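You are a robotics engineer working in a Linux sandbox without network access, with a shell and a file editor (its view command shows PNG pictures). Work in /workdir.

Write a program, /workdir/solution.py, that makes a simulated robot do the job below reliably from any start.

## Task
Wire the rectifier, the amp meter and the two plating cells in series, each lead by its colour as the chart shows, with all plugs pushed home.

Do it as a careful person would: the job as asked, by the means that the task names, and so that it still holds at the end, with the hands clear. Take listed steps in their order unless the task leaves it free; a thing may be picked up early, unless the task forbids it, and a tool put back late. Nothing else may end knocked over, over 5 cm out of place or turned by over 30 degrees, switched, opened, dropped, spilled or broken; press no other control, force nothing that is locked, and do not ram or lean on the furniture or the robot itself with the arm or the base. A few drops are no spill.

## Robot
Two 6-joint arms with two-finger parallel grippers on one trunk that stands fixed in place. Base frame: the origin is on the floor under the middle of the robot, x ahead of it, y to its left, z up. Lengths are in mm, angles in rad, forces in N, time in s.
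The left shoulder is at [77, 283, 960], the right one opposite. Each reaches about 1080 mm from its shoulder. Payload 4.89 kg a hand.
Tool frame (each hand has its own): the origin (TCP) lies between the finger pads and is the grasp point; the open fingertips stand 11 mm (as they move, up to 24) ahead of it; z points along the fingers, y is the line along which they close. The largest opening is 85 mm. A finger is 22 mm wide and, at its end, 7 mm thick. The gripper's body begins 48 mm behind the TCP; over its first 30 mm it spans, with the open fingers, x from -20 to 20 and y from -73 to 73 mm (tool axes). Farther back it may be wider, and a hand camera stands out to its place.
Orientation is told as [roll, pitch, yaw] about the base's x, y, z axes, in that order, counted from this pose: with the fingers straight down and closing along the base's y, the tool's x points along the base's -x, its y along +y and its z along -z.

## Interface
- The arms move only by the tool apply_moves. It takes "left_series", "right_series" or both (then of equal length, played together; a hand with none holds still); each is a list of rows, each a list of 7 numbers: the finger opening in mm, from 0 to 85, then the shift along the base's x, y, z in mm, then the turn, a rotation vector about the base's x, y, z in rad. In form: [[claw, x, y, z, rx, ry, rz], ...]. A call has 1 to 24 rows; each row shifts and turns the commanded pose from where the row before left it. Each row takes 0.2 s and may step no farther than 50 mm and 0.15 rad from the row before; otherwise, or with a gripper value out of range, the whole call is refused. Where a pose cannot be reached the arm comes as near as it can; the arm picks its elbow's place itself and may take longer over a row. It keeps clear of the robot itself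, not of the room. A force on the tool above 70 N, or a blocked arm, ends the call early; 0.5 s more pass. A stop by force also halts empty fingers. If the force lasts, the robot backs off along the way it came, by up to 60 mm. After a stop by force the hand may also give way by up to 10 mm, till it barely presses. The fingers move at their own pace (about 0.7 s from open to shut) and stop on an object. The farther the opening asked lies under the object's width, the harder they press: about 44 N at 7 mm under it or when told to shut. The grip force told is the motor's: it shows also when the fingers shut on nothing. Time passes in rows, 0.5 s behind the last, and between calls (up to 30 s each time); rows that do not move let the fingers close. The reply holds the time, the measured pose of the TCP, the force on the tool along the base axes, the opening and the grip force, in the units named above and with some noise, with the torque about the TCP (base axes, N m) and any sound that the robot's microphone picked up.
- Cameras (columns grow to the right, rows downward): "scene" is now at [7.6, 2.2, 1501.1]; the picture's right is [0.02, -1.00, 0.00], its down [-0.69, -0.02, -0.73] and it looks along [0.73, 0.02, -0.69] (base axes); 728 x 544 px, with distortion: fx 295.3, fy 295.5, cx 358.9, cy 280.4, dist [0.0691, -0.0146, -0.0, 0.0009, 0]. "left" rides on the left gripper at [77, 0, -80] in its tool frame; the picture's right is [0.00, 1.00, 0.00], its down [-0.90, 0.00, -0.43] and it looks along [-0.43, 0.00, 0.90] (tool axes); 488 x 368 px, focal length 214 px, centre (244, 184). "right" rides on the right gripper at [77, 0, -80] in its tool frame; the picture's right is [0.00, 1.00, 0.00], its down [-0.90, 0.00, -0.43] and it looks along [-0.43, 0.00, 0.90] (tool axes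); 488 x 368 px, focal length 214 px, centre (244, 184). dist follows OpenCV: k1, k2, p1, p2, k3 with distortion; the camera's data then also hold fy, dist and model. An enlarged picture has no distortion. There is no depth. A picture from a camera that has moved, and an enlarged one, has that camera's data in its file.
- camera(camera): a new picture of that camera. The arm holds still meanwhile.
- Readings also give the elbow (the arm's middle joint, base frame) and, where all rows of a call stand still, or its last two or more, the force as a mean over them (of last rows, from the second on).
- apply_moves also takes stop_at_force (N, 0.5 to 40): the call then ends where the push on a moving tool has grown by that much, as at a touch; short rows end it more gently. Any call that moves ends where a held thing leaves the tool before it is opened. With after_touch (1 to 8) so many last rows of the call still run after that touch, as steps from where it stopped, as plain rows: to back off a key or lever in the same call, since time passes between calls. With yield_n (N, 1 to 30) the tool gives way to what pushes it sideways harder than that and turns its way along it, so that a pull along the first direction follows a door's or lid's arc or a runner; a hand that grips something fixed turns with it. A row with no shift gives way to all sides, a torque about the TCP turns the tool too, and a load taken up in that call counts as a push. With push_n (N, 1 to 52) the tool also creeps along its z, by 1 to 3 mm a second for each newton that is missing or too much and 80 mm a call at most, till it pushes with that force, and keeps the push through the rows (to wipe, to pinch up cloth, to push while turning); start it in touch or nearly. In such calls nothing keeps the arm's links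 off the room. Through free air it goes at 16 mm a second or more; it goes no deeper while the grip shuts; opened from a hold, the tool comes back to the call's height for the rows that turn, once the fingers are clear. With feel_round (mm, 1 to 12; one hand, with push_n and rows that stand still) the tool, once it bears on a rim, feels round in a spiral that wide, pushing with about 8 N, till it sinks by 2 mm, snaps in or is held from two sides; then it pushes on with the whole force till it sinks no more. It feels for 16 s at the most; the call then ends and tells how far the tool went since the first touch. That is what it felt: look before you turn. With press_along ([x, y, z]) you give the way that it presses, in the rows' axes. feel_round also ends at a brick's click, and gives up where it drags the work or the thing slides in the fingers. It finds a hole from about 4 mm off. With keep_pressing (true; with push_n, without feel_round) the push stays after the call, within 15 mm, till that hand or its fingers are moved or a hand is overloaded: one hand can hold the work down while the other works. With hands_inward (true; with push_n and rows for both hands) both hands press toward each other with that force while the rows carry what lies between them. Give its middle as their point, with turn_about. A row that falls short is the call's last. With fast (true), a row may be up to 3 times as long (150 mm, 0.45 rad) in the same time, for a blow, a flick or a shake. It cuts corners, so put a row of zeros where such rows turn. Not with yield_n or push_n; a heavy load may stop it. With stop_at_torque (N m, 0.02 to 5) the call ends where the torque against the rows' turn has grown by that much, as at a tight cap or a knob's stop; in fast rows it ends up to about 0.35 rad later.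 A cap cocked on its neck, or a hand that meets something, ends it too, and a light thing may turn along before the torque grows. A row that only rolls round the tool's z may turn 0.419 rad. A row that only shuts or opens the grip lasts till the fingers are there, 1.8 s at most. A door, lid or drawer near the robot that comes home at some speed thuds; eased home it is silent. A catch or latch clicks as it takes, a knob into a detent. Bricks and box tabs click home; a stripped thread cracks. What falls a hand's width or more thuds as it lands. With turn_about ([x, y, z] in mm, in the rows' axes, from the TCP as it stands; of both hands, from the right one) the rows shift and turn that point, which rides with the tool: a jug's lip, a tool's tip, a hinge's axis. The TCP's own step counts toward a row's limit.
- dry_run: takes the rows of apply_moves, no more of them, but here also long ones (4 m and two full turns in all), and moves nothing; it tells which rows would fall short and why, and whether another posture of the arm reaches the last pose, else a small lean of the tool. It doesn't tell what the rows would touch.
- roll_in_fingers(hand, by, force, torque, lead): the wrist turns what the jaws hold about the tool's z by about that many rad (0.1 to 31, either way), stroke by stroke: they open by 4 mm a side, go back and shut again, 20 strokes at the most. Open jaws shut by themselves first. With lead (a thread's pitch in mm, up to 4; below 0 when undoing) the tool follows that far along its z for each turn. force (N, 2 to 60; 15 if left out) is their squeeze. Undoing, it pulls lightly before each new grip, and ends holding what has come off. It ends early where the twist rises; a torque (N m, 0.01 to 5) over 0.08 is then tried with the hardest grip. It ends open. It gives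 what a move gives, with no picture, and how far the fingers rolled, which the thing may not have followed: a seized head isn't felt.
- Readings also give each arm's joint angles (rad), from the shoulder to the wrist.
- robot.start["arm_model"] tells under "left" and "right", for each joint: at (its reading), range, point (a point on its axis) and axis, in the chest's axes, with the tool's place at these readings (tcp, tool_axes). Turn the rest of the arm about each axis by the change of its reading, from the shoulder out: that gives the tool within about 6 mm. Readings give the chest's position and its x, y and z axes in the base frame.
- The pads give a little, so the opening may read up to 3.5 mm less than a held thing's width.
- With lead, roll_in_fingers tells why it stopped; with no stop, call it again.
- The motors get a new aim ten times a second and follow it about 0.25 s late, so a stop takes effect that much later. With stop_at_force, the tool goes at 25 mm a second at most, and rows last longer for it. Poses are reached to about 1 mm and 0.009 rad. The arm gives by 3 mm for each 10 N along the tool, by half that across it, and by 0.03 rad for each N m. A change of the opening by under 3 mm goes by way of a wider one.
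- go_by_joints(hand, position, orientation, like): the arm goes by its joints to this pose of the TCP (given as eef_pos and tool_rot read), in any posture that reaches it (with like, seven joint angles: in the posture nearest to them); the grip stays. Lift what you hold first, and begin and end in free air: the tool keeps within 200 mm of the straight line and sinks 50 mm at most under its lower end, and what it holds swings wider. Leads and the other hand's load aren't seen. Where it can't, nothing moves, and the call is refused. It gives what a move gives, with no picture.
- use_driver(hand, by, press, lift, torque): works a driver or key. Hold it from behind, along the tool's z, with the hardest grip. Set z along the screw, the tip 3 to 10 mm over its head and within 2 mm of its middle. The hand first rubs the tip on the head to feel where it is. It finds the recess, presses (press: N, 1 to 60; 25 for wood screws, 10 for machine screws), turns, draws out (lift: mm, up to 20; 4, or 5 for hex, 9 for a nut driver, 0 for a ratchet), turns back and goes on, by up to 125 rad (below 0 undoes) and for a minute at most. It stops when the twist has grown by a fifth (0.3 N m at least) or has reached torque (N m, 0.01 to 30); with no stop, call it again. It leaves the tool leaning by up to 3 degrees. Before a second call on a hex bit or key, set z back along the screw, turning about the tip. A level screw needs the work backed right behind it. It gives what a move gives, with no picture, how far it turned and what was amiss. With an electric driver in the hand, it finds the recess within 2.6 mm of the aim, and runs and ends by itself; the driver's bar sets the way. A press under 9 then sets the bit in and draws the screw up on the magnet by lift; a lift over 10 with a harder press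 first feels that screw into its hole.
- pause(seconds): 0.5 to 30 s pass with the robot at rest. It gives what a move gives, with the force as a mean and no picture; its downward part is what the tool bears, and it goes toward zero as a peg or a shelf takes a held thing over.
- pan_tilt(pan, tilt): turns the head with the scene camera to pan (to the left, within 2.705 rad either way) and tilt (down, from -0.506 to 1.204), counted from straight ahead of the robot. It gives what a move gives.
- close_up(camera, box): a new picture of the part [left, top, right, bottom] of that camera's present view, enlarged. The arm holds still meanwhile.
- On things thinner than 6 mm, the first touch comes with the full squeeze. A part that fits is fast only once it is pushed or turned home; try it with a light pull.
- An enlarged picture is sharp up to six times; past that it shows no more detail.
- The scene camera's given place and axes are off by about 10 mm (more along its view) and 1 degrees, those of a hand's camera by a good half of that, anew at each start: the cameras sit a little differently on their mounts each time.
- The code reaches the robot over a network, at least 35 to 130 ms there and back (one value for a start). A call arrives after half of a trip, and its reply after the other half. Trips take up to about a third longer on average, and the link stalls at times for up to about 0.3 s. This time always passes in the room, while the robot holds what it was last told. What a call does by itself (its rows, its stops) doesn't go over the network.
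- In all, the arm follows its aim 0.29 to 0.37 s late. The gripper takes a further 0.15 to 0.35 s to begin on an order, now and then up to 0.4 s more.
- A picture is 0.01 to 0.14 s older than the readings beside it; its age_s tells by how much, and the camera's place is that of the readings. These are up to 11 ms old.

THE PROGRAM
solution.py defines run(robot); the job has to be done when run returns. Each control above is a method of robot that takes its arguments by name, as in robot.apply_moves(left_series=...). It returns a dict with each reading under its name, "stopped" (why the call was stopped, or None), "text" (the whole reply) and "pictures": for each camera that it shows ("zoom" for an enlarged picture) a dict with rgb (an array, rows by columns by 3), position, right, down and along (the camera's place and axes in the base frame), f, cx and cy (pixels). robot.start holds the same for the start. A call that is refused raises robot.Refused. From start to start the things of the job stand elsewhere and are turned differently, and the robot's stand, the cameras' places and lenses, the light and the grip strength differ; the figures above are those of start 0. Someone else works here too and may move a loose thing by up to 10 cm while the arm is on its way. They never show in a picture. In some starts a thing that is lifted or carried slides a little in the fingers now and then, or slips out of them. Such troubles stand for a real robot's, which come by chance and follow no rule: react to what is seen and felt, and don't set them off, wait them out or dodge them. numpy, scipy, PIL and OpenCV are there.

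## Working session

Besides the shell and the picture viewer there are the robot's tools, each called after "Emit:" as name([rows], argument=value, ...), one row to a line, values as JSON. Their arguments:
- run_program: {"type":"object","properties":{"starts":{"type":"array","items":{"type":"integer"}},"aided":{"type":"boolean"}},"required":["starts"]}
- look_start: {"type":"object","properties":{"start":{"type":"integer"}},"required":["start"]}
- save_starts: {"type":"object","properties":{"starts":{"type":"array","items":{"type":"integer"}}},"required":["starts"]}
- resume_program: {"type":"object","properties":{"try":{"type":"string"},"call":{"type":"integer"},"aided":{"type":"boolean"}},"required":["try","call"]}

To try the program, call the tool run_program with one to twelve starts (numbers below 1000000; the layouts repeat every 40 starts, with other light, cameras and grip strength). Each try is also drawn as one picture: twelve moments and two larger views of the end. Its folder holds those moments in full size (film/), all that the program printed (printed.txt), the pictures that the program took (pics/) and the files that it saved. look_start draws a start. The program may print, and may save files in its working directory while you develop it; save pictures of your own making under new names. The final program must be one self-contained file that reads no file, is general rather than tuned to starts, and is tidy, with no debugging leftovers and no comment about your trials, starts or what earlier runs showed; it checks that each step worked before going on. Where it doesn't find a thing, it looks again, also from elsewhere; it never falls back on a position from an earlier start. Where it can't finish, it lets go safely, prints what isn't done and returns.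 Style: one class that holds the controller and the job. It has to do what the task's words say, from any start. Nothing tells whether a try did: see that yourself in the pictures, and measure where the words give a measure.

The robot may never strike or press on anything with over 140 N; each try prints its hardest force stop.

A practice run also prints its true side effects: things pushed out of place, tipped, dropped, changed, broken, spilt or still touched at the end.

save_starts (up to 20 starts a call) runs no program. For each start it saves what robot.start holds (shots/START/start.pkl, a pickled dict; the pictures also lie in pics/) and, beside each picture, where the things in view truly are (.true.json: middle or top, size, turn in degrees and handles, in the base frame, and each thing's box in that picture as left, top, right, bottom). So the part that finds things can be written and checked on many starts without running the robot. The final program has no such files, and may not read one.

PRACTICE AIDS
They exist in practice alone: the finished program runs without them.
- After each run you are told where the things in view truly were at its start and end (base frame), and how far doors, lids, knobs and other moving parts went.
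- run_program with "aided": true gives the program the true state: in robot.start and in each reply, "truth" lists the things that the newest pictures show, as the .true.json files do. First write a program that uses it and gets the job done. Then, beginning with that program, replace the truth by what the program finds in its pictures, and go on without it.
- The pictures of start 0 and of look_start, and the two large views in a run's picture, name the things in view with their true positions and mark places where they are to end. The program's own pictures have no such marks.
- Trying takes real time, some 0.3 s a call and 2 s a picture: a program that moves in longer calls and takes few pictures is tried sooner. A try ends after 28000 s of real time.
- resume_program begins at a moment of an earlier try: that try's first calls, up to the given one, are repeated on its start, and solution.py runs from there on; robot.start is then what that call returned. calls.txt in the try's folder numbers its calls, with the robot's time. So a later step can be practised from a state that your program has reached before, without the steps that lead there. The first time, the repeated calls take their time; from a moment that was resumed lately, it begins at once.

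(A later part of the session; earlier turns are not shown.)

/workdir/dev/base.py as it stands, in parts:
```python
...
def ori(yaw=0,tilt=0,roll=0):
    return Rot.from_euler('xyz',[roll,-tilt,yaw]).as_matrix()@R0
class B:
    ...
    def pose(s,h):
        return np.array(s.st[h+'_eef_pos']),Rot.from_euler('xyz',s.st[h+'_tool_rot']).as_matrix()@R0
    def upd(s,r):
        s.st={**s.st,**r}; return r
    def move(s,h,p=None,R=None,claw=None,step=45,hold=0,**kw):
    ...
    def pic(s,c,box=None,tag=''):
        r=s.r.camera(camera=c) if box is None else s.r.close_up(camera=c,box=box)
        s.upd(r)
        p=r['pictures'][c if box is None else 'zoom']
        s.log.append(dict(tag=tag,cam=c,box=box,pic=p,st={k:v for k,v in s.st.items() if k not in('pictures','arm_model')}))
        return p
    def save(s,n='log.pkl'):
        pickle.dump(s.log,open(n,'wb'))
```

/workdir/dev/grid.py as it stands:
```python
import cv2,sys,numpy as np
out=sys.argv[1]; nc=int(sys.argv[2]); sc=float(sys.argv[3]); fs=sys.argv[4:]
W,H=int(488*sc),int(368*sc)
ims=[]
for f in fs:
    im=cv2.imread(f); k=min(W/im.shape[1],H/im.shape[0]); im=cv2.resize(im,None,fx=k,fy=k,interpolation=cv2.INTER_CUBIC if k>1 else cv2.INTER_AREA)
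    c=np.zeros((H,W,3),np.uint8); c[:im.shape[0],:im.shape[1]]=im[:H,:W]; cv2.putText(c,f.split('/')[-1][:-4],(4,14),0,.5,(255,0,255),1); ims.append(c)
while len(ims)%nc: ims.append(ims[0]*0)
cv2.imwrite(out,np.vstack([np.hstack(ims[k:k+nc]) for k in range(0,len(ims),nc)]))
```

View /workdir/dev/g.png

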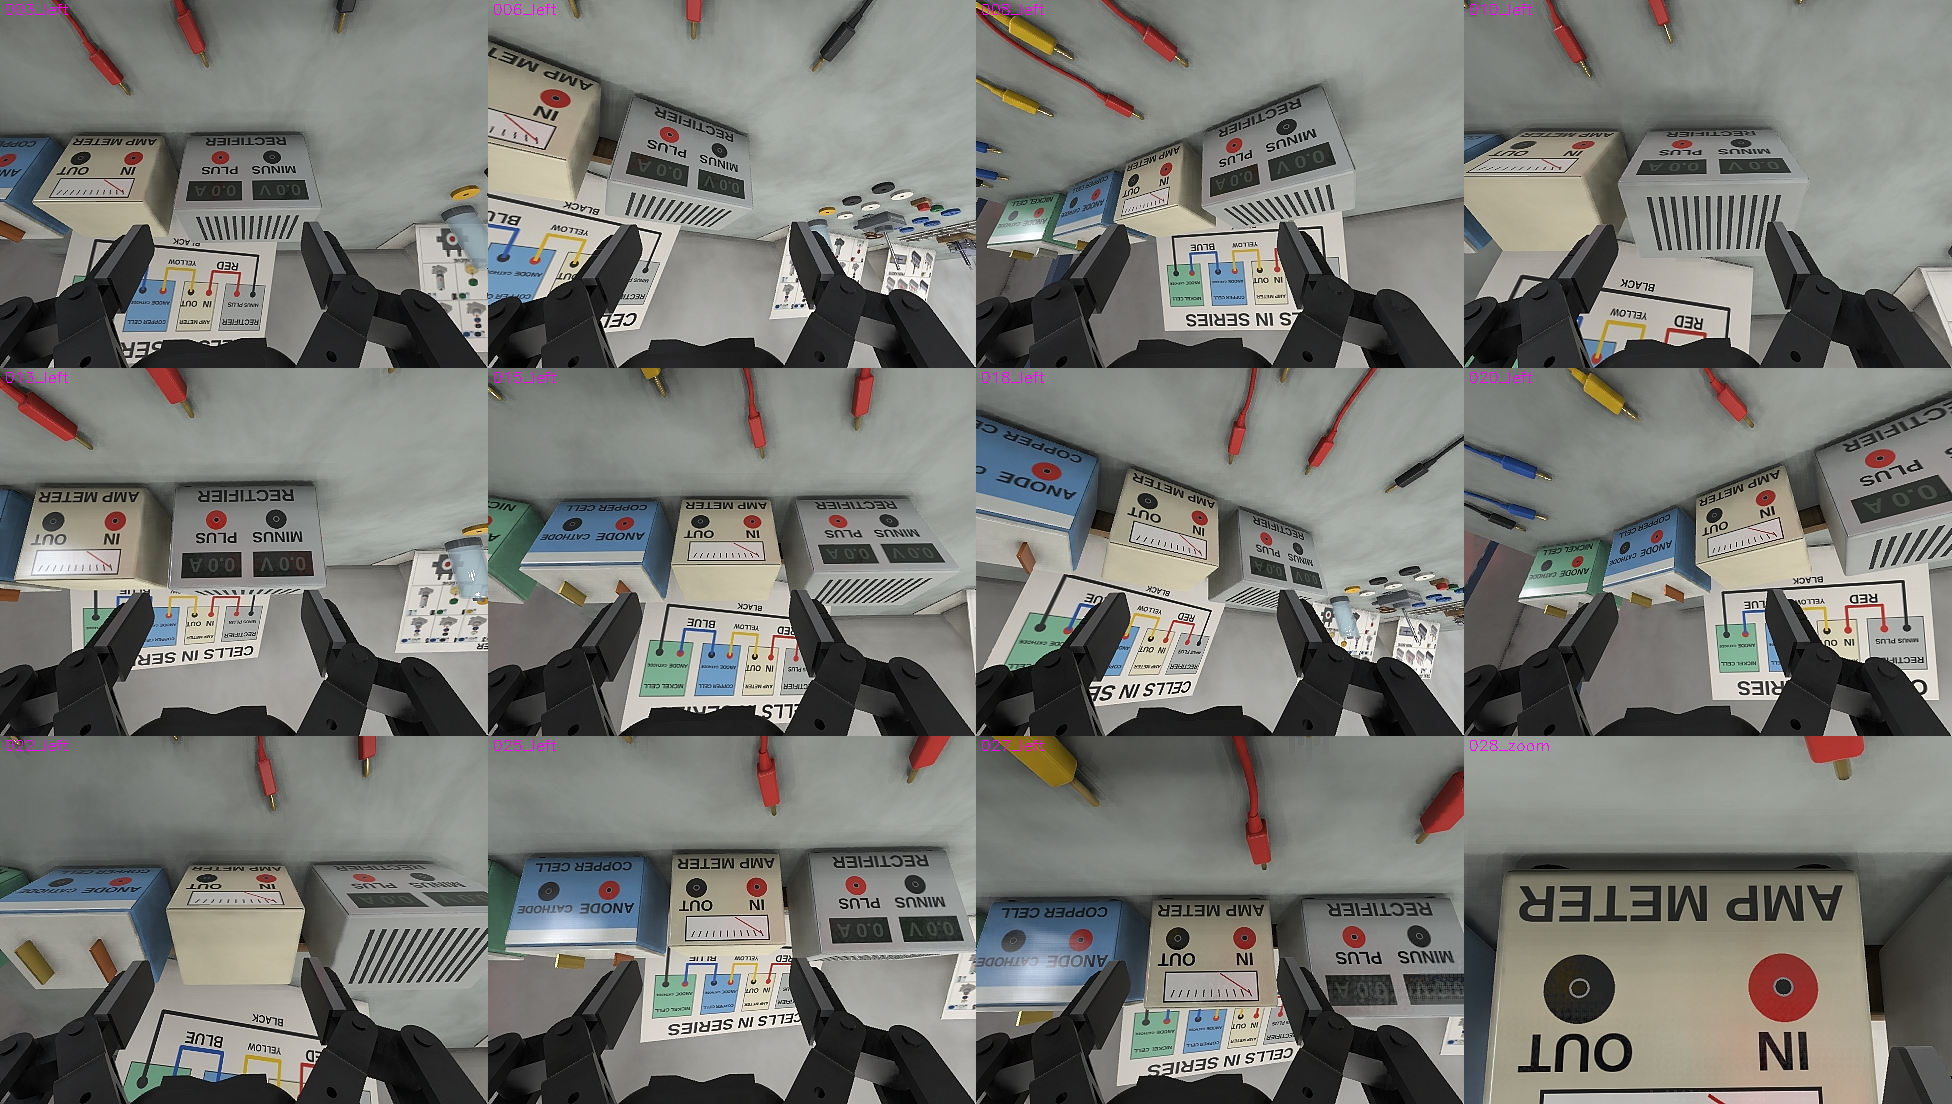

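```bash
cd /workdir; cat > dev/ba0.py <<'E'
import pickle,numpy as np,cv2,sys
from scipy.spatial.transform import Rotation as Rot
from scipy.optimize import least_squares
np.set_printoptions(precision=2,suppress=True,linewidth=200)
R0=np.diag([-1.,1,-1])
log=pickle.load(open(sys.argv[1]+'/log.pkl','rb'))
for e in log[:26:3]:
    h=e['cam'];p=e['pic'];R=Rot.from_euler('xyz',e['st'][h+'_tool_rot']).as_matrix()@R0
    A=np.array([p['right'],p['down'],p['along']])
    print(h,R.T@(p['position']-e['st'][h+'_eef_pos']),(A@R).round(4).ravel().tolist(),p['f'])
dev={}
for e in log:
    for t in e['st']['truth']:
        if t['name'] in('rectifier','amp meter','copper cell','nickel cell'): dev[t['name']]=t
def cam(p,c):
    A=np.array([p['right'],p['down'],p['along']]); return p['position']+A.T@c[:3],Rot.from_rotvec(c[3:]).as_matrix().T@A
def proj(p,c,X):
    o,A=cam(p,c); q=(X-o)@A.T; return q[...,:2]/q[...,2:]*p['f']+[p['cx'],p['cy']]
def disc(p,c,X,yaw,rng=14):
    u=np.array([-np.sin(yaw),np.cos(yaw),0]); v=np.array([0,0,1.])
    g=np.arange(-30,30.1,.4); P=X+g[None,:,None]*u+g[:,None,None]*v
    uv=proj(p,c,P).astype(np.float32)-.5
    m=proj(p,c,X)
    if not(20<m[0]<468 and 20<m[1]<(205 if p['f']<300 else 340)): return
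    im=cv2.remap(p['rgb'].astype(np.float32),uv[...,0],uv[...,1],cv2.INTER_CUBIC)
    G=im[...,1]
    r=np.hypot(*np.meshgrid(g,g)); k=((r>12.5)&(r<14.5))/((r>12.5)&(r<14.5)).sum()-((r>5)&(r<10.5))/((r>5)&(r<10.5)).sum()
    s=cv2.filter2D(G,-1,k.astype(np.float32)); s[r>rng]=-1e9
    i,j=np.unravel_index(s.argmax(),s.shape); c0=np.array([g[j],g[i]])
    for it in range(2):
        a=np.linspace(0,2*np.pi,48,endpoint=False); d=np.stack([np.cos(a),np.sin(a)],1); rr=np.arange(8,15,.1)
        q=((c0+d[:,None]*rr[None,:,None])+30)/.4
        pr=cv2.remap(cv2.GaussianBlur(G,(0,0),1.2),q[...,0].astype(np.float32),q[...,1].astype(np.float32),cv2.INTER_LINEAR)
        gr=np.gradient(cv2.GaussianBlur(pr,(0,0),sigmaX=3,sigmaY=.01),axis=1); e=c0+d*rr[gr.argmax(1)][:,None]
        f=least_squares(lambda x:np.hypot(*(e-x[:2]).T)-x[2],[*c0,11.5],loss='cauchy',f_scale=.3); c0=f.x[:2]
    return proj(p,c,X+c0[0]*u+c0[1]*v),f.x[2],np.median(abs(f.fun))
off={'rectifier':(31,-31,52),'amp meter':(33,-33,48),'copper cell':(30,-30,50),'nickel cell':(30,-30,50)}
S={};Y={}
for n,t in dev.items():
    yaw=np.radians(t['yaw']+90); f=np.array([np.cos(yaw),np.sin(yaw),0]); u=np.array([-f[1],f[0],0])
    for k in(0,1): S[n,k]=np.array([*t['centre'][:2],740+off[n][2]])-50*f+off[n][k]*u; Y[n,k]=yaw
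keys=list(S); C={'left':np.zeros(6),'right':np.zeros(6)}
for rnd in range(3):
    obs=[]
    for e in log:
        for k in keys:
            if np.linalg.norm(S[k]-e['pic']['position'])>330: continue
            d=disc(e['pic'],C[e['cam']],S[k],Y[k],14 if rnd==0 else 5)
            if d and d[2]<.3: obs.append((e,k,d))
    def res(x):
        r=[(proj(e['pic'],x[:6] if e['cam']=='left' else x[6:12],x[12+3*keys.index(k):][:3])-d[0])*214/e['pic']['f'] for e,k,d in obs]
        return np.concatenate(r+[x[:12]/np.tile([6,6,6,.01,.01,.01],2)*.2])
    f=least_squares(res,np.concatenate([C['left'],C['right'],*S.values()]),loss='soft_l1',f_scale=.3,x_scale='jac')
    C={'left':f.x[:6],'right':f.x[6:12]}
    for i,k in enumerate(keys): S[k]=f.x[12+3*i:][:3]
    print(len(obs),np.median(abs(f.fun)),np.std(f.fun),[(c[:3],np.degrees(c[3:])) for c in C.values()],np.median([d[1] for e,k,d in obs]))
sd=np.sqrt(np.diag(np.linalg.inv(f.jac.T@f.jac)))*np.std(f.fun); print(sd[:3],np.degrees(sd[3:6]),sd[12:])
for n,t in dev.items():
    yaw=np.radians(t['yaw']+90); f=np.array([np.cos(yaw),np.sin(yaw),0]); u=np.array([-f[1],f[0],0])
    for k in (0,1):
        d=S[n,k]-[*t['centre'][:2],740]; print(n,k,np.array([d@f,d@u,d[2]]),np.median([d[1] for e,kk,d in obs if kk==(n,k)]))
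    d=S[n,0]-S[n,1]; print('   gap',np.linalg.norm(d),'yaw',np.degrees(np.arctan2(-d[0],d[1])),t['yaw']+90)
E
python3 dev/ba0.py runs/004_start8
```

```text
left [ 77.34  -0.04 -81.07] [-0.0, 1.0, 0.0006, -0.9016, 0.0003, -0.4324, -0.4324, -0.0006, 0.9016] 214.3
left [ 77.6   -0.18 -81.03] [0.0001, 1.0, -0.0001, -0.9018, -0.0, -0.4322, -0.4322, 0.0001, 0.9018] 214.3
left [ 77.04  -0.01 -81.06] [-0.0004, 1.0, 0.0009, -0.9018, 0.0001, -0.432, -0.4321, -0.001, 0.9018] 214.3
left [ 76.52  -0.27 -80.93] [0.0005, 1.0, -0.0008, -0.9022, 0.0001, -0.4311, -0.4311, 0.0009, 0.9022] 214.3
right [ 77.17  -0.34 -79.77] [0.0002, 1.0, 0.0001, -0.9016, 0.0003, -0.4325, -0.4325, -0.0, 0.9016] 214.3
right [ 77.08  -0.09 -79.78] [0.0001, 1.0, 0.0002, -0.9017, 0.0002, -0.4323, -0.4324, -0.0001, 0.9016] 214.3
right [ 77.01  -0.18 -79.67] [0.0011, 1.0, 0.0003, -0.9024, 0.0012, -0.431, -0.431, 0.0002, 0.9024] 214.3
right [ 77.12   0.03 -79.71] [0.0001, 1.0, 0.0009, -0.9018, 0.0004, -0.4324, -0.4324, -0.0008, 0.9018] 214.3
86 0.08683108222806585 1.8103151404579558 [(array([ 9.05, -1.17, -5.58]), array([-0.79,  0.43,  0.88])), (array([0.5 , 1.45, 1.31]), array([ 0.05,  0.23, -0.4 ]))] 10.920227591002682
100 0.0842163190974669 0.16041140015408226 [(array([ 8.54, -0.99, -5.91]), array([-0.75,  0.53,  0.93])), (array([0.36, 1.65, 1.32]), array([ 0.11,  0.24, -0.39]))] 10.990560924961043
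100 0.08552646499274547 0.16003424510370484 [(array([ 8.54, -0.98, -5.9 ]), array([-0.75,  0.53,  0.92])), (array([0.35, 1.66, 1.32]), array([ 0.11,  0.24, -0.39]))] 10.988804381949805
[0.2  0.29 0.12] [0.06 0.04 0.02] [0.17 0.15 0.17 0.15 0.14 0.16 0.12 0.12 0.14 0.12 0.12 0.14 0.12 0.12 0.14 0.11 0.12 0.13 0.12 0.12 0.14 0.13 0.13 0.15]
rectifier 0 [-50.41  31.07  45.7 ] 11.062707131653182
rectifier 1 [-50.39 -32.91  45.64] 11.044307890474315
   gap 63.97984115464384 yaw 0.014075976615360348 0.0
amp meter 0 [-49.78  31.57  45.7 ] 11.00030255919844
amp meter 1 [-49.85 -32.45  45.7 ] 11.064117648564403
   gap 64.01707786773598 yaw -1.0654389606159742 -1.0
copper cell 0 [-50.18  31.3   45.54] 10.98297882155683
copper cell 1 [-50.1  -32.56  45.51] 10.931131341335552
   gap 63.859542759760735 yaw 0.0650798785147952 0.0
nickel cell 0 [-49.05  31.68  45.26] 10.897750851441657
nickel cell 1 [-49.08 -32.23  45.19] 10.913032080467103
   gap 63.912611107424006 yaw -16.027179155421308 -16.0
```

```bash
cd /workdir; cat > dev/plug0.py <<'E'
import pickle,numpy as np,cv2,sys
from scipy.spatial.transform import Rotation as Rot
log=pickle.load(open('runs/004_start8/log.pkl','rb'))
c=np.array([8.54,-.98,-5.9,*np.radians([-.75,.53,.92])])
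def cam(p,c):
    A=np.array([p['right'],p['down'],p['along']]); return p['position']+A.T@c[:3],Rot.from_rotvec(c[3:]).as_matrix().T@A
def proj(p,c,X):
    o,A=cam(p,c); q=(X-o)@A.T; return q[...,:2]/q[...,2:]*p['f']+[p['cx'],p['cy']]
out=[]
for i in (8,5,6,7,9,10):
    p=log[i]['pic']; X=np.array([697,177,746.]); a=np.radians(18); f=np.array([np.cos(a),np.sin(a),0]); u=np.array([-f[1],f[0],0]); z=np.array([0,0,1.])
    m=proj(p,c,X); K=7; x0,y0=int(m[0]-40),int(m[1]-45)
    im=cv2.warpAffine(p['rgb'],np.array([[K,0,-x0*K+(K-1)/2],[0,K,-y0*K+(K-1)/2]],float),(80*K,90*K),flags=cv2.INTER_CUBIC)
    def L(a,b):
        q=[((proj(p,c,X+v[0]*f+v[1]*u+v[2]*z)-[x0,y0])*K*16).astype(int) for v in(a,b)]; cv2.line(im,tuple(q[0]),tuple(q[1]),(0,255,255),1,cv2.LINE_AA,4)
    x1,x2=-18,12
    for x in(x1,x2):
        L((x,-6,6),(x,6,6));L((x,-6,6),(x,-6,-6));L((x,6,6),(x,6,-6))
    for y in(-6,6):
        for zz in(-6,6): L((x1,y,zz),(x2,y,zz))
    L((28,-3,0),(28,3,0));L((-28,-4,0),(-28,4,0))
    out.append(im[...,::-1])
cv2.imwrite('dev/g.png',np.vstack([np.hstack(out[:3]),np.hstack(out[3:])]))
E
python3 dev/plug0.py
```

```text
(no output)
```

View /workdir/dev/g.png

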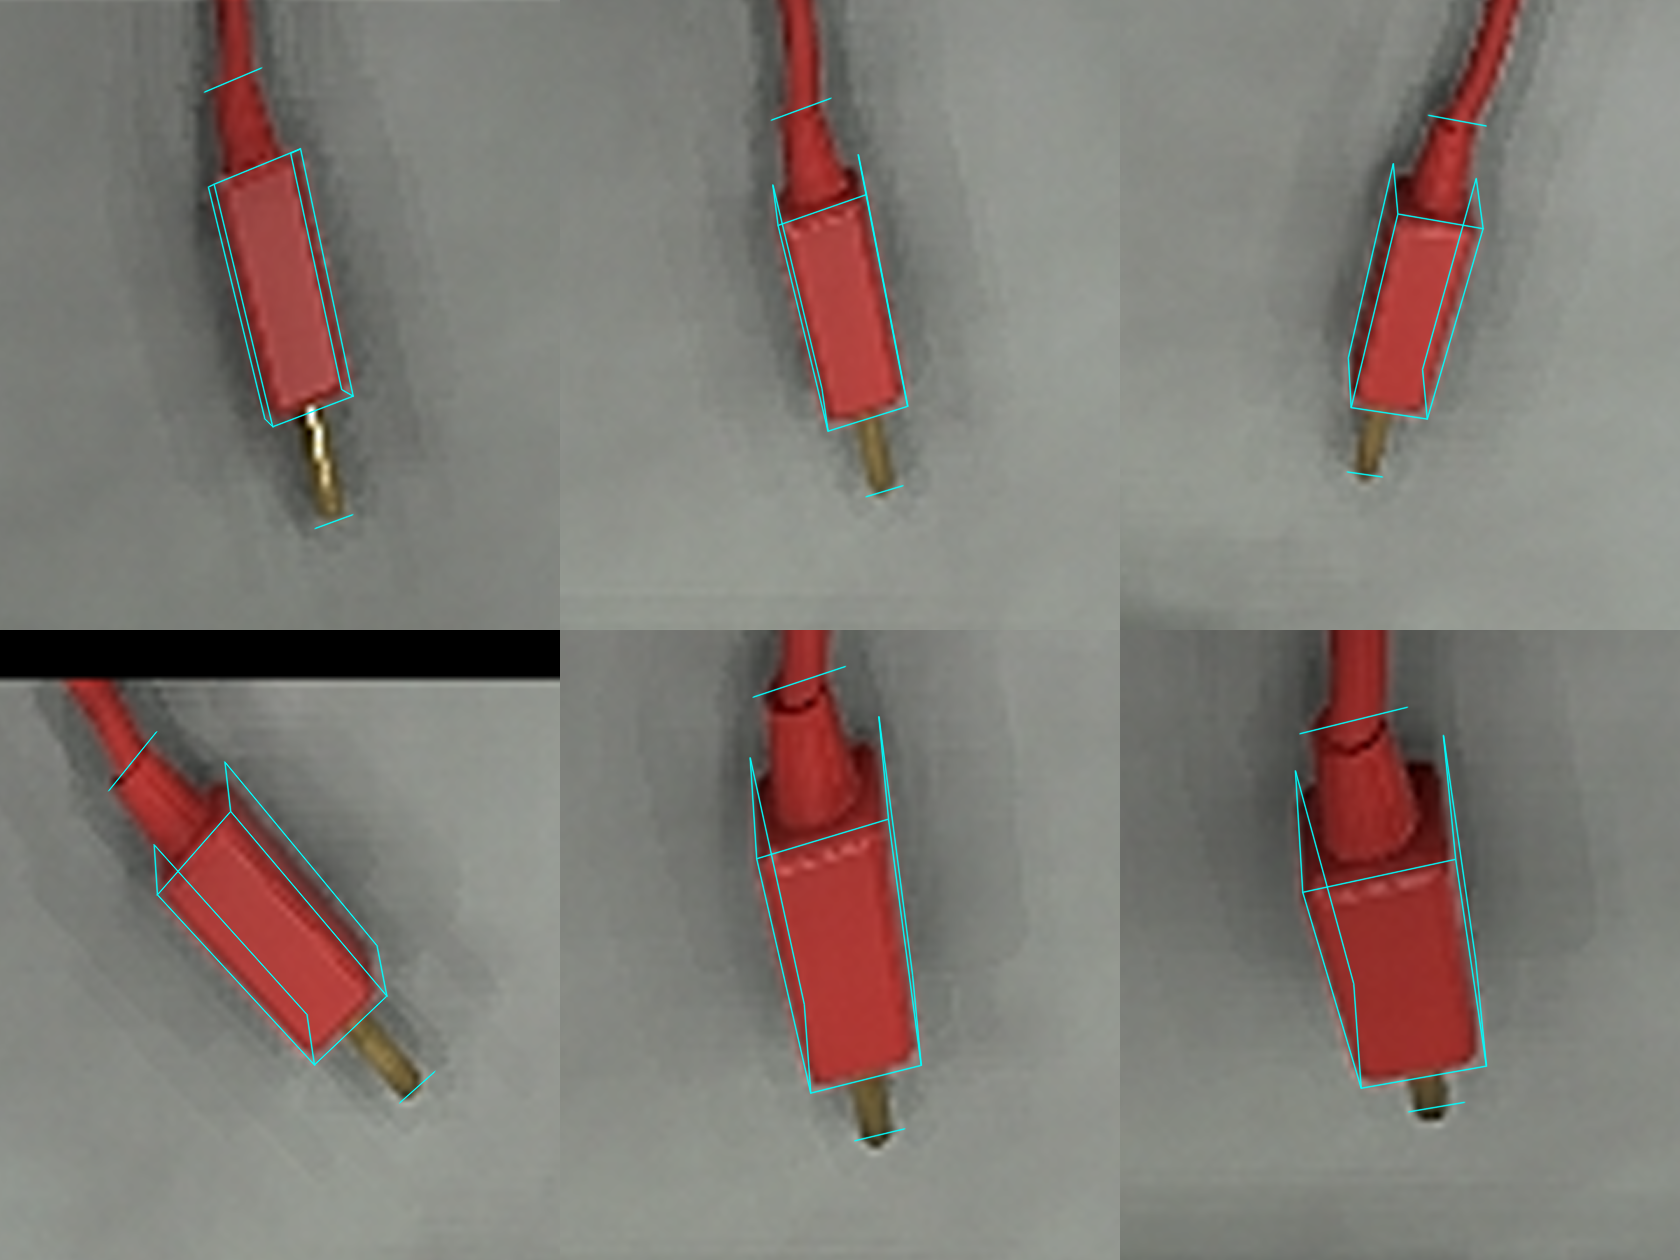

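```bash
cd /workdir; cat dev/base.py > solution.py; cat >> solution.py <<'E'
np.set_printoptions(precision=1,suppress=True)
def fw(a): return np.array([np.cos(a),np.sin(a),0.])
Z=np.array([0,0,1.])
def run(robot):
    b=B(robot); T=.35
    b.move('right',[560,-450,1050]); b.move('left',[600,480,1050])
    b.pic('scene'); tr=b.st['truth']
    dev={t['name']:t for t in tr if 'plug' not in t['name']}
    def sock(n,side):
        t=dev[n]; a=np.radians(t['yaw']+90); return np.array([*t['centre'][:2],785.5])-50*fw(a)+32*side*fw(a+np.pi/2),a
    jobs=[('left','red',0,'rectifier',-1),('left','red',1,'amp meter',1),('left','yellow',0,'amp meter',-1),('right','yellow',1,'copper cell',1),
          ('right','blue',0,'copper cell',-1),('right','blue',1,'nickel cell',1),('right','black',0,'nickel cell',-1),('left','black',1,'rectifier',1)]
    for n,(h,col,k,d,side) in enumerate(jobs):
        S,sa=sock(d,side)
        b.move(h,[S[0]-80,S[1],960],ori(0,.2),claw=34); b.pic(h,tag='over')
        ps=[t for t in b.st['truth'] if t['name']==col+' plug' and t['centre'][2]<775]
        print(col,[(t['centre'],t['yaw'],t['tilt']) for t in b.st['truth'] if t['name']==col+' plug'])
        if not ps: continue
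        t=min(ps,key=lambda t:abs(t['centre'][1]-S[1]-side*0)) if k==1 or col=='black' else max(ps,key=lambda t:t['centre'][1])
        a=np.radians(t['yaw']+90); a=(a+np.pi/2)%np.pi-np.pi/2
        c=np.array(t['centre'])-2.5*fw(a)
        G=c-8.5*fw(a)+21.9*Z
        b.move(h,G+50*Z,ori(a,T),hold=1); b.pic(h,tag='pre')
        b.move(h,G+8*Z); 
        if n==0:
            b.move(h,claw=14,hold=2)
            r=b.move(h,G-8*Z,stop_at_force=3); print('touch',r['stopped'],b.pose(h)[0]-G,r[h+'_contact_force'])
            b.move(h,G+8*Z); b.move(h,claw=34)
        b.move(h,G,ori(a,T),hold=2); print('at',b.pose(h)[0]-G,b.st[h+'_contact_force'])
        r=b.move(h,claw=0); print('grip',r[h+'_finger_gap'],r[h+'_gripper_force'],r[h+'_contact_force'],b.pose(h)[0]-G)
        b.pic(h,[184,155,304,245],tag='grip')
        b.move(h,G+45*Z,step=25)
        H=S-(14+8.5)*fw(sa)+21.9*Z
        b.move(h,H-32*fw(sa),ori(sa,T),step=30,hold=2); b.move(h,H-22*fw(sa),ori(sa,T),hold=2)
        b.pic(h,tag='front'); b.pic(h,[184,155,304,245],tag='frontz')
        print([(t['centre'],t['yaw'],t['tilt']) for t in b.st['truth'] if t['name']==col+' plug'],S-28.5*fw(sa)-5*fw(sa))
        Ra=ori(sa,0)@R0
        if n<2:
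            for i in range(16):
                r=b.upd(robot.apply_moves(**{h+'_series':[[0,*map(float,2*fw(sa)),0,0,0],[0]*7,[0]*7]}))
                F=Ra.T@r[h+'_contact_force']; print(i,Ra.T@(b.pose(h)[0]-H),F,[l for l in r['text'].split('\n') if 'sound' in l or 'hear' in l])
                if F[0]<-30: break
        else:
            r=b.move(h,H+14*fw(sa),step=3,stop_at_force=25); print(r['stopped'],Ra.T@(b.pose(h)[0]-H),Ra.T@r[h+'_contact_force'])
        b.pic(h,[184,155,304,245],tag='in')
        r=b.move(h,claw=30); print('open',Ra.T@(b.pose(h)[0]-H))
        b.move(h,H+60*Z-25*fw(sa)); b.pic(h,tag='after')
        print([(t['centre'],t['yaw'],t['tilt']) for t in b.st['truth'] if t['name']==col+' plug'],S-11.5*fw(sa))
        if n+1==len(jobs) or jobs[n+1][0]!=h:
            b.move(h,[600,480 if h=='left' else -450,1050],ori())
            b.pic('scene',[260,170,470,350],tag='scene')
    b.save()
E
```

```text
(no output)
```

Emit:
run_program(starts=[0], aided=true)

```text
start 0: the program crashed; ended at 3 s after 3 calls; force stops 0; side effects: none; picture: runs/005_start0/film.png
truly, at the start (base frame, mm): red lead middle [675.0, 189.0, 743.0]; red plug middle [766.0, 234.0, 746.0], turned -92.0 degrees; red plug middle [763.0, 139.0, 746.0], turned -92.0 degrees; yellow lead middle [712.0, -37.0, 743.0]; yellow plug middle [774.0, 44.0, 746.0], turned -66.0 degrees; yellow plug middle [814.0, -43.0, 746.0], turned -66.0 degrees; blue lead middle [644.0, -181.0, 743.0]; blue plug middle [733.0, -134.0, 746.0], turned -90.0 degrees; blue plug middle [733.0, -229.0, 746.0], turned -90.0 degrees; black lead middle [641.0, 16.0, 742.0]; black plug middle [808.0, 306.0, 746.0], turned -94.0 degrees; black plug middle [768.0, -293.0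, 746.0], turned -94.0 degrees; rectifier middle [925.0, 269.0, 799.0], turned -82.0 degrees
truly, at the end (base frame, mm): red lead middle [675.0, 189.0, 743.0]; red plug middle [766.0, 234.0, 746.0], turned -92.0 degrees; red plug middle [763.0, 139.0, 746.0], turned -92.0 degrees; yellow lead middle [712.0, -37.0, 743.0]; yellow plug middle [774.0, 44.0, 746.0], turned -66.0 degrees; yellow plug middle [814.0, -43.0, 746.0], turned -66.0 degrees; blue lead middle [644.0, -181.0, 743.0]; blue plug middle [733.0, -134.0, 746.0], turned -90.0 degrees; blue plug middle [733.0, -229.0, 746.0], turned -90.0 degrees; black lead middle [641.0, 16.0, 742.0]; black plug middle [808.0, 306.0, 746.0], turned -94.0 degrees; black plug middle [768.0, -293.0, 746.0], turned -94.0 degrees
Traceback (most recent call last):
  File "solution.py", line 45, in run
    S,sa=sock(d,side)
         ~~~~^^^^^^^^
  File "solution.py", line 41, in sock
    t=dev[n]; a=np.radians(t['yaw']+90); return np.array([*t['centre'][:2],785.5])-50*fw(a)+32*side*fw(a+np.pi/2),a
      ~~~^^^
KeyError: 'rectifier'
```

```bash
cd /workdir; python3 - <<'E'
s=open('solution.py').read()
s=s.replace("dev={t['name']:t for t in tr if 'plug' not in t['name']}","dev={n:dict(centre=c,yaw=y) for n,c,y in (('rectifier',(925,269),-82),('amp meter',(916,99),-83),('copper cell',(929,-63),-89),('nickel cell',(917,-221),-84))}")
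open('solution.py','w').write(s)
E
```

```text
(no output)
```

Emit:
run_program(starts=[0], aided=true)

```text
start 0: the program ran to its end; ended at 202 s after 187 calls; force stops 0; side effects: none; picture: runs/006_start0/film.png
truly, at the start (base frame, mm): red lead middle [675.0, 189.0, 743.0]; red plug middle [766.0, 234.0, 746.0], turned -92.0 degrees; red plug middle [763.0, 139.0, 746.0], turned -92.0 degrees; yellow lead middle [712.0, -37.0, 743.0]; yellow plug middle [774.0, 44.0, 746.0], turned -66.0 degrees; yellow plug middle [814.0, -43.0, 746.0], turned -66.0 degrees; blue lead middle [644.0, -181.0, 743.0]; blue plug middle [733.0, -134.0, 746.0], turned -90.0 degrees; blue plug middle [733.0, -229.0, 746.0], turned -90.0 degrees; black lead middle [641.0, 16.0, 742.0]; black plug middle [808.0, 306.0, 746.0], turned -94.0 degrees; black plug middle [768.0, -293.0, 746.0], turned -94.0 degrees; rectifier middle [925.0, 269.0, 799.0], turned -82.0 degrees
truly, at the end (base frame, mm): red lead middle [777.0, 172.0, 774.0]; red plug middle [869.0, 231.0, 785.0], turned -84.0 degrees; red plug middle [860.0, 123.0, 785.0], turned -83.0 degrees; yellow lead middle [783.0, 9.0, 773.0]; yellow plug middle [870.0, 60.0, 785.0], turned -83.0 degrees; yellow plug middle [873.0, -30.0, 785.0], turned -89.0 degrees; blue lead middle [782.0, -145.0, 774.0]; blue plug middle [873.0, -94.0, 785.0], turned -89.0 degrees; blue plug middle [866.0, -195.0, 785.0], turned -85.0 degrees; black lead middle [695.0, 16.0, 752.0]; black plug middle [862.0, 295.0, 785.0], turned -83.0 degrees; black plug middle [870.0, -259.0, 785.0], turned -85.0 degrees
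row's line, as far along as the tool got [6.  3.3 0.3] [-3.3  1.4 -1.3]
open [6.  3.4 0.4]
[([870.0, 60.0, 785.0], -83.0, 90), ([872.0, -28.0, 785.0], -91.0, 90)] [867.  -32.1 785.5]
blue [([733.0, -134.0, 746.0], -90.0, 90), ([733.0, -229.0, 746.0], -90.0, 90)]
at [ 0.5 -1.2 -0.5] [-1.0, 0.5, 0.5]
grip 11.9 43.7 [0.7, -0.5, 0.7] [ 0.4 -1.1 -0.3]
[([846.0, -96.0, 786.0], -89.0, 90), ([741.0, -233.0, 746.0], -141.0, 90)] [846.1 -96.5 785.5]
STOP stopped in row 12 (right hand): the force on the tool changed by as much as was asked; the commanded pose now lies on the row's line, as far along as the tool got
stopped in row 12 (right hand): the force on the tool changed by as much as was asked; the commanded pose now lies on the row's line, as far along as the tool got [ 5.7  1.5 -0.7] [-0.8  2.8 -0.4]
open [6.6 0.3 0.4]
[([873.0, -94.0, 785.0], -89.0, 90), ([744.0, -235.0, 746.0], -151.0, 90)] [868.1 -96.1 785.5]
blue [([873.0, -94.0, 785.0], -89.0, 90), ([744.0, -235.0, 746.0], -151.0, 90)]
at [-0.3 -0.1  0.2] [-0.1, 0.0, 0.7]
grip 12.0 43.6 [0.3, -0.1, 0.4] [-0.4 -0.1  0.2]
[([873.0, -94.0, 785.0], -89.0, 90), ([831.0, -198.0, 785.0], -84.0, 90)] [ 830.6 -197.9  785.5]
None [11.8  0.4 -0.3] [-7.1  2.1 -1.6]
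open [11.8  0.5 -0.3]
[([873.0, -94.0, 785.0], -89.0, 90), ([864.0, -193.0, 785.0], -86.0, 90)] [ 852.5 -195.6  785.5]
black [([808.0, 306.0, 746.0], -94.0, 90), ([768.0, -293.0, 746.0], -94.0, 90)]
at [-0.  -0.5  0.7] [0.6, -0.5, 0.9]
grip 11.9 43.5 [0.1, -0.4, 0.0] [-0.  -0.5  0.8]
[([808.0, 306.0, 746.0], -94.0, 90), ([836.0, -262.0, 785.0], -84.0, 91)] [ 837.3 -261.6  785.5]
None [11.5 -0.6  0.3] [-10.1  -1.2   2.1]
open [11.4 -0.7  0.3]
[([808.0, 306.0, 746.0], -94.0, 90), ([870.0, -259.0, 785.0], -84.0, 91)] [ 859.2 -259.3  785.5]
black [([808.0, 306.0, 746.0], -94.0, 90), ([870.0, -259.0, 785.0], -84.0, 91)]
at [-0.3 -0.3  0.2] [0.0, 0.4, 0.1]
grip 11.7 44.0 [0.2, 0.2, -0.1] [-0.3 -0.3  0.3]
[([837.0, 289.0, 785.0], -82.0, 90), ([870.0, -259.0, 785.0], -84.0, 91)] [837.9 289.1 785.5]
STOP stopped in row 13 (left hand): the force on the tool changed by as much as was asked; the commanded pose now lies on the row's line, as far along as the tool got
stopped in row 13 (left hand): the force on the tool changed by as much as was asked; the commanded pose now lies on the row's line, as far along as the tool got [2.6 1.9 0. ] [ 3.5  1.7 -1.1]
open [2.6 1.9 0.1]
[([862.0, 295.0, 785.0], -83.0, 90), ([870.0, -259.0, 785.0], -85.0, 91)] [859.6 292.1 785.5]
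```

```bash
cd /workdir; head -62 runs/006_start0/printed.txt | cut -c1-170; cat > dev/show.py <<'E'
import pickle,sys,cv2,numpy as np
run=sys.argv[1]; nc=int(sys.argv[2]); sc=float(sys.argv[3]); tags=sys.argv[4].split(','); a,b=(map(int,sys.argv[5].split(':')) if len(sys.argv)>5 else (0,999))
log=pickle.load(open(run+'/log.pkl','rb'))
W,H=int(488*sc),int(368*sc); ims=[]
for i,e in [(i,e) for i,e in enumerate(log) if e['tag'] in tags or tags==['all']][a:b]:
    im=e['pic']['rgb'][...,::-1]; k=min(W/im.shape[1],H/im.shape[0]); im=cv2.resize(im,None,fx=k,fy=k,interpolation=cv2.INTER_CUBIC if k>1 else cv2.INTER_AREA)
    c=np.zeros((H,W,3),np.uint8); c[:im.shape[0],:im.shape[1]]=im[:H,:W]; cv2.putText(c,f"{i} {e['tag']}",(4,14),0,.5,(255,0,255),1); ims.append(c)
while len(ims)%nc: ims.append(ims[0]*0)
cv2.imwrite('dev/g.png',np.vstack([np.hstack(ims[k:k+nc]) for k in range(0,len(ims),nc)]))
E
python3 dev/show.py runs/006_start0 4 1 pre,grip,front,frontz,in,after 0:12
```

```text
red [([766.0, 234.0, 746.0], -92.0, 90), ([763.0, 139.0, 746.0], -92.0, 90)]
STOP stopped in row 1 (left hand): the force on the tool changed by as much as was asked; the commanded pose now lies on the row's line, as far along as the tool got
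touch stopped in row 1 (left hand): the force on the tool changed by as much as was asked; the commanded pose now lies on the row's line, as far along as the tool got [-0
at [-0.3  0.6 -0.2] [-0.4, -0.1, -0.5]
grip 12.1 43.6 [-0.1, -0.4, 0.3] [-0.3  0.6  0. ]
[([847.0, 226.0, 786.0], -82.0, 90), ([777.0, 119.0, 746.0], -116.0, 90)] [846.8 225.7 785.5]
0 [-19.5  -0.4   0.4] [-0.2 -0.1 -0.2] []
1 [-17.8  -0.6   0.3] [ 0.4 -0.1 -0.4] []
2 [-15.8   0.2   0. ] [ 0.2 -0.2 -0.3] []
3 [-13.7  -0.   -0.2] [ 0.4 -1.  -1.1] []
4 [-12.2  -0.6  -0.5] [-2.2 -0.5 -1.8] []
5 [-11.4  -0.6  -0.2] [-4.7  0.4 -1.9] []
6 [-8.9 -0.4 -0.2] [-3.4 -0.2 -1.1] []
7 [-7.  -0.5 -0.2] [-3.8 -1.3 -2.5] []
8 [-6.  -0.6 -0.1] [-6.4 -1.8 -1.3] []
9 [-4.8 -0.4 -0.1] [-9.4 -0.3 -0.8] []
10 [-2.5 -0.5 -0.1] [-9.1 -0.6  0.5] []
11 [-0.2 -0.5 -0.2] [-9.4 -0.9 -1.6] ['heard: snap']
12 [-0.2 -0.5 -0.2] [-13.2  -0.5  -0.6] []
13 [-0.1 -0.5 -0.1] [-20.4   1.2   0.3] []
14 [-0.  -0.6  0. ] [-26.2   2.    3.1] []
15 [ 0.1 -0.5  0.1] [-33.4   2.6   4.4] []
open [-0.  -0.5  0.2]
[([868.0, 228.0, 785.0], -82.0, 89), ([787.0, 104.0, 746.0], -124.0, 90)] [868.6 228.8 785.5]
red [([868.0, 228.0, 785.0], -82.0, 89), ([787.0, 104.0, 746.0], -124.0, 90)]
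at [-0.1  0.5 -1.1] [-0.3, -0.5, 0.1]
grip 11.7 43.5 [-0.7, -0.4, 0.7] [-0.1  0.5 -1. ]
[([868.0, 228.0, 785.0], -82.0, 89), ([830.0, 122.0, 787.0], -83.0, 90)] [829.2 120.6 785.5]
0 [-19.9   0.8   0.4] [-0.2  0.5 -0.9] []
1 [-17.6   0.7   0.2] [ 0.5 -0.3  0.1] []
2 [-16.6   0.7   0.2] [ 0.3 -0.2  0.8] []
3 [-15.1   0.4  -0.4] [-1.9 -0.3 -2. ] []
4 [-12.6   0.1  -1.1] [-2.1 -0.1 -4.3] []
5 [-11.2   0.3  -1. ] [-4.1  1.3 -3. ] []
6 [-8.6  0.4 -1.1] [-3.2 -0.2 -3.8] []
7 [-7.3  0.3 -1.1] [-3.5  0.3 -4.4] []
8 [-5.9  0.6 -1. ] [-6.7  0.8 -3.6] []
9 [-4.1  1.5 -0.9] [-8.2  3.4 -2.8] []
10 [-2.1  1.4 -0.8] [-7.9  4.8 -3.7] []
11 [0.3 1.8 0. ] [-7.8  4.6 -3.4] []
12 [ 1.8  1.6 -0.2] [-8.6  4.6 -3.4] []
13 [ 4.3  0.6 -1. ] [-6.9  3.4 -3.6] []
14 [ 5.5  0.7 -1. ] [-6.9  3.6 -2. ] []
15 [ 8.   0.5 -1.2] [-6.3  3.4 -2.9] []
open [ 8.1  0.5 -1. ]
[([868.0, 228.0, 785.0], -82.0, 90), ([859.0, 126.0, 785.0], -85.0, 90)] [851.1 123.3 785.5]
yellow [([774.0, 44.0, 746.0], -66.0, 90), ([814.0, -43.0, 746.0], -66.0, 90)]
at [-0.1  0.1 -0.3] [-0.8, -0.1, 0.1]
grip 12.0 43.0 [-0.7, 0.3, 0.1] [-0.2  0.1 -0.2]
[([837.0, 57.0, 786.0], -83.0, 90), ([816.0, -42.0, 746.0], -88.0, 90)] [837.   57.1 785.5]
None [11.4 -1.5 -0.7] [-9.3 -2.8 -1.5]
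open [11.4 -1.4 -0.6]
[([870.0, 60.0, 785.0], -83.0, 90), ([818.0, -42.0, 746.0], -97.0, 90)] [858.9  59.7 785.5]
yellow [([870.0, 60.0, 785.0], -83.0, 90), ([818.0, -42.0, 746.0], -97.0, 90)]
at [ 0.2 -0.5  0.4] [0.4, 0.1, 0.2]
grip 12.0 43.1 [0.2, -0.1, -0.3] [ 0.2 -0.4  0.6]
[([870.0, 60.0, 785.0], -83.0, 90), ([844.0, -33.0, 785.0], -89.0, 90)] [845.  -32.5 785.5]
STOP stopped in row 13 (right hand): the force on the tool changed by as much as was asked; the commanded pose now lies on the row's line, as far along as the tool got
stopped in row 13 (right hand): the force on the tool changed by as much as was asked; the commanded pose now lies on the row's line, as far along as the tool got [6.  3.
open [6.  3.4 0.4]
[([870.0, 60.0, 785.0], -83.0, 90), ([872.0, -28.0, 785.0], -91.0, 90)] [867.  -32.1 785.5]
blue [([733.0, -134.0, 746.0], -90.0, 90), ([733.0, -229.0, 746.0], -90.0, 90)]
```

View /workdir/dev/g.png

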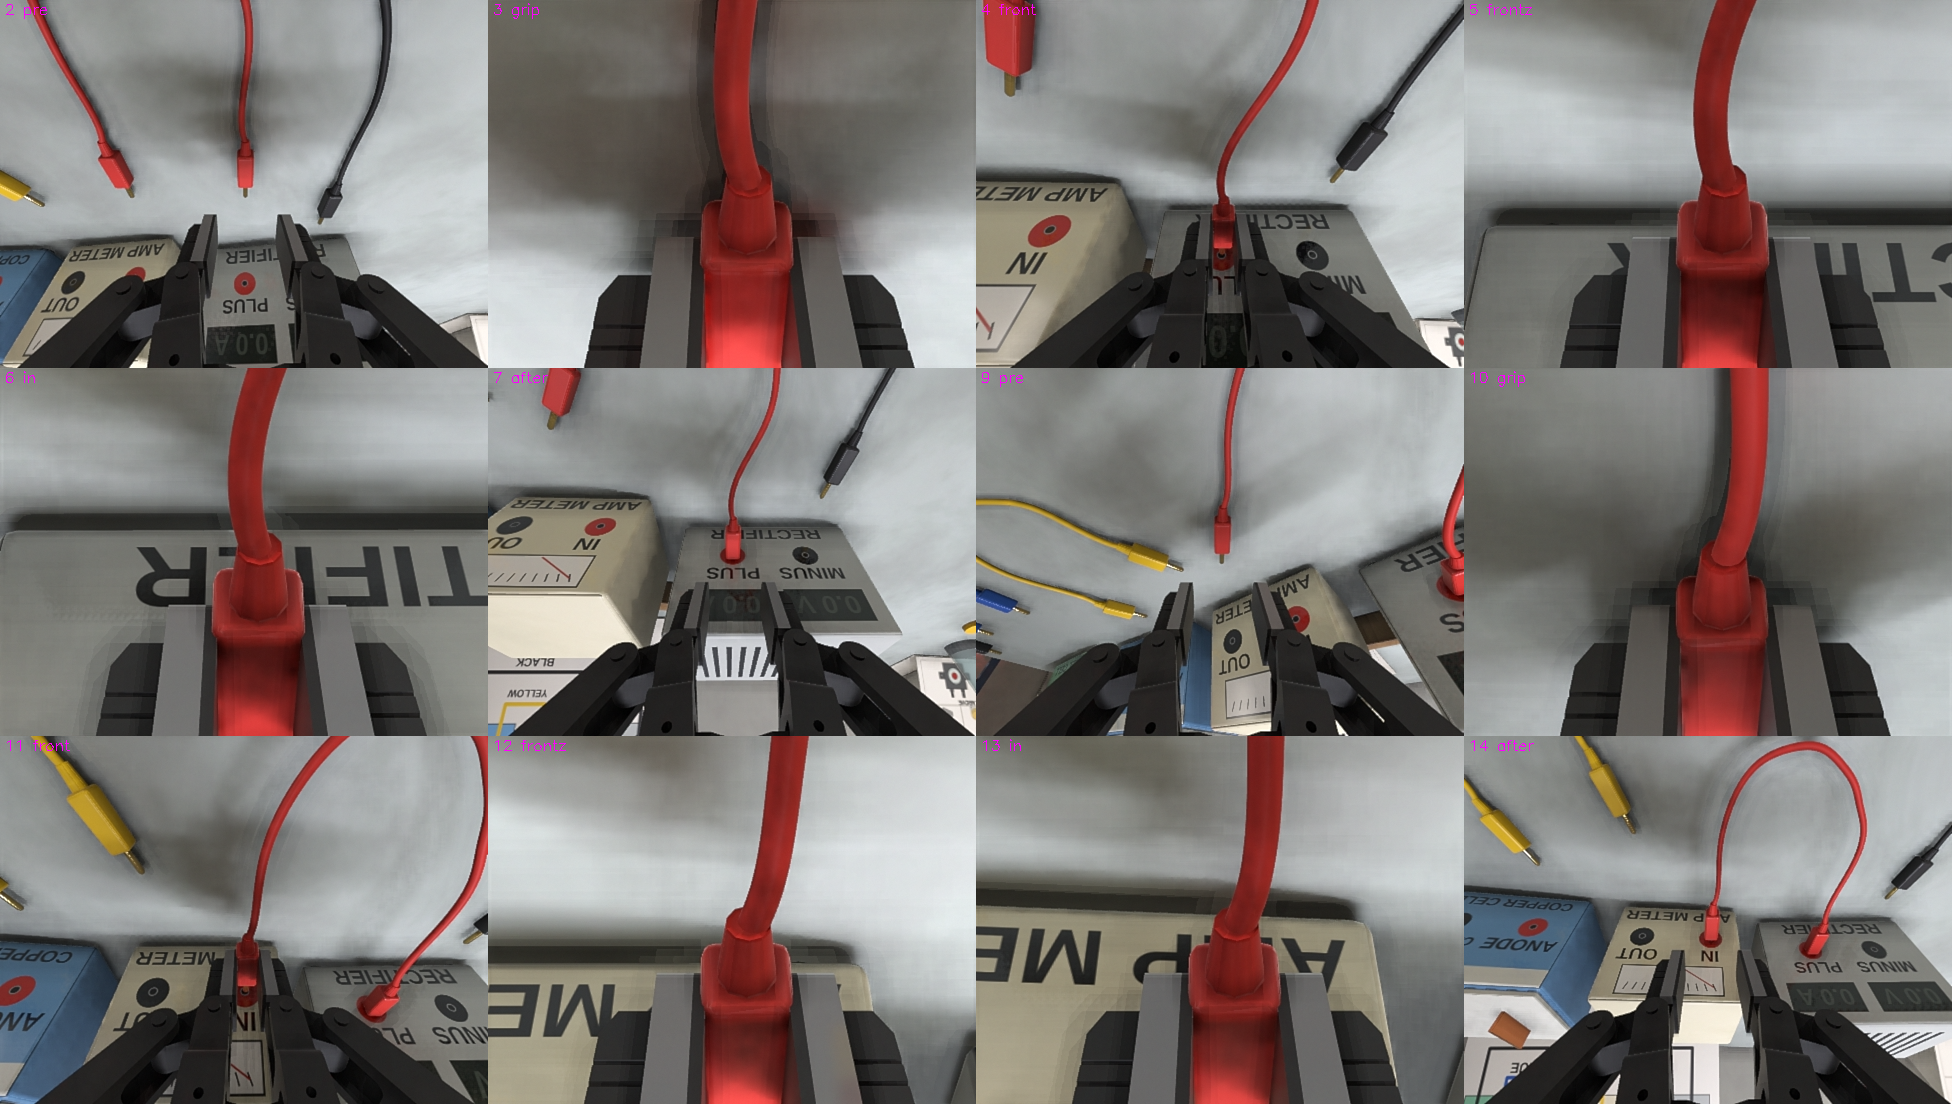

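```bash
cd /workdir
grep touch runs/006_start0/printed.txt | cut -c150-; cat dev/base.py > solution.py; cat >> solution.py <<'E'
np.set_printoptions(precision=1,suppress=True)
def fw(a): return np.array([np.cos(a),np.sin(a),0.])
Z=np.array([0,0,1.])
def run(robot):
    b=B(robot); T=.35; h='left'
    b.move('right',[560,-450,1050])
    sa=np.radians(8); S=np.array([925,269,785.5])-50*fw(sa)-32*fw(sa+np.pi/2); U=fw(sa+np.pi/2)
    a=np.radians(-2); c=np.array([766,234,746.])-2.5*fw(a); G=c-8.5*fw(a)+21.9*Z
    b.move(h,G+50*Z,ori(a,T),claw=34,hold=1); b.move(h,G,ori(a,T),hold=2,step=25); b.move(h,claw=0); b.move(h,G+45*Z,step=25)
    Ra=ori(sa,0)@R0; off=-22.5*fw(sa)+21.9*Z-17*fw(sa); R=ori(sa,T)
    def trial(dy,dz,yaw=0,pit=0,depth=7):
        Q=Rot.from_rotvec(Z*np.radians(yaw)).as_matrix()@Rot.from_rotvec(U*np.radians(pit)).as_matrix()
        P=S+dy*U+dz*Z+Q@off
        b.move(h,P-8*fw(sa),Q@R,hold=2,step=30); b.move(h,P-4*fw(sa),Q@R,hold=2)
        n=int((depth+4)/1.5)
        r=b.upd(robot.apply_moves(**{h+'_series':[[0,*map(float,1.5*fw(sa)),0,0,0]]*n+[[0]*7]*2},stop_at_force=22))
        print((dy,dz,yaw,pit),'stop' if r['stopped'] else '',Ra.T@(b.pose(h)[0]-P),Ra.T@r[h+'_contact_force'],r[h+'_moment'],r[h+'_finger_gap'],'snap' in r['text'])
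        if depth>10:
            for i in range(9):
                r=b.upd(robot.apply_moves(**{h+'_series':[[0,*map(float,-1.5*fw(sa)),0,0,0]]+[[0]*7]*2}))
                print('   pull',Ra.T@(b.pose(h)[0]-P),Ra.T@r[h+'_contact_force'],[l for l in r['text'].split('\n') if 'heard' in l])
        b.move(h,b.pose(h)[0]-25*fw(sa),step=5)
        b.pic(h,[199,185,289,275],tag='z'); print('      ',[(np.array(t['centre'])-b.pose(h)[0],t['yaw'],t['tilt']) for t in b.st['truth'] if t['name']=='red plug' and t['centre'][2]>770],[(t['centre'],t['yaw']) for t in b.st['truth'] if t['name']=='rectifier'])
    for d in ((0,0),(0,1.5),(0,-1.5),(0,2.5),(0,-2.5),(2.5,0),(-2.5,0),(0,3.5),(0,-3.5),(3.5,0),(0,5),(0,0,6),(0,0,0,6),(0,0,0,-6),(0,0,12),(0,0,0,12)): trial(*d)
    trial(0,0,depth=22)
    b.save()
E
```

```text
g as the tool got [-0.2  0.4 -1.3] [0.9, -0.6, 0.6]
```

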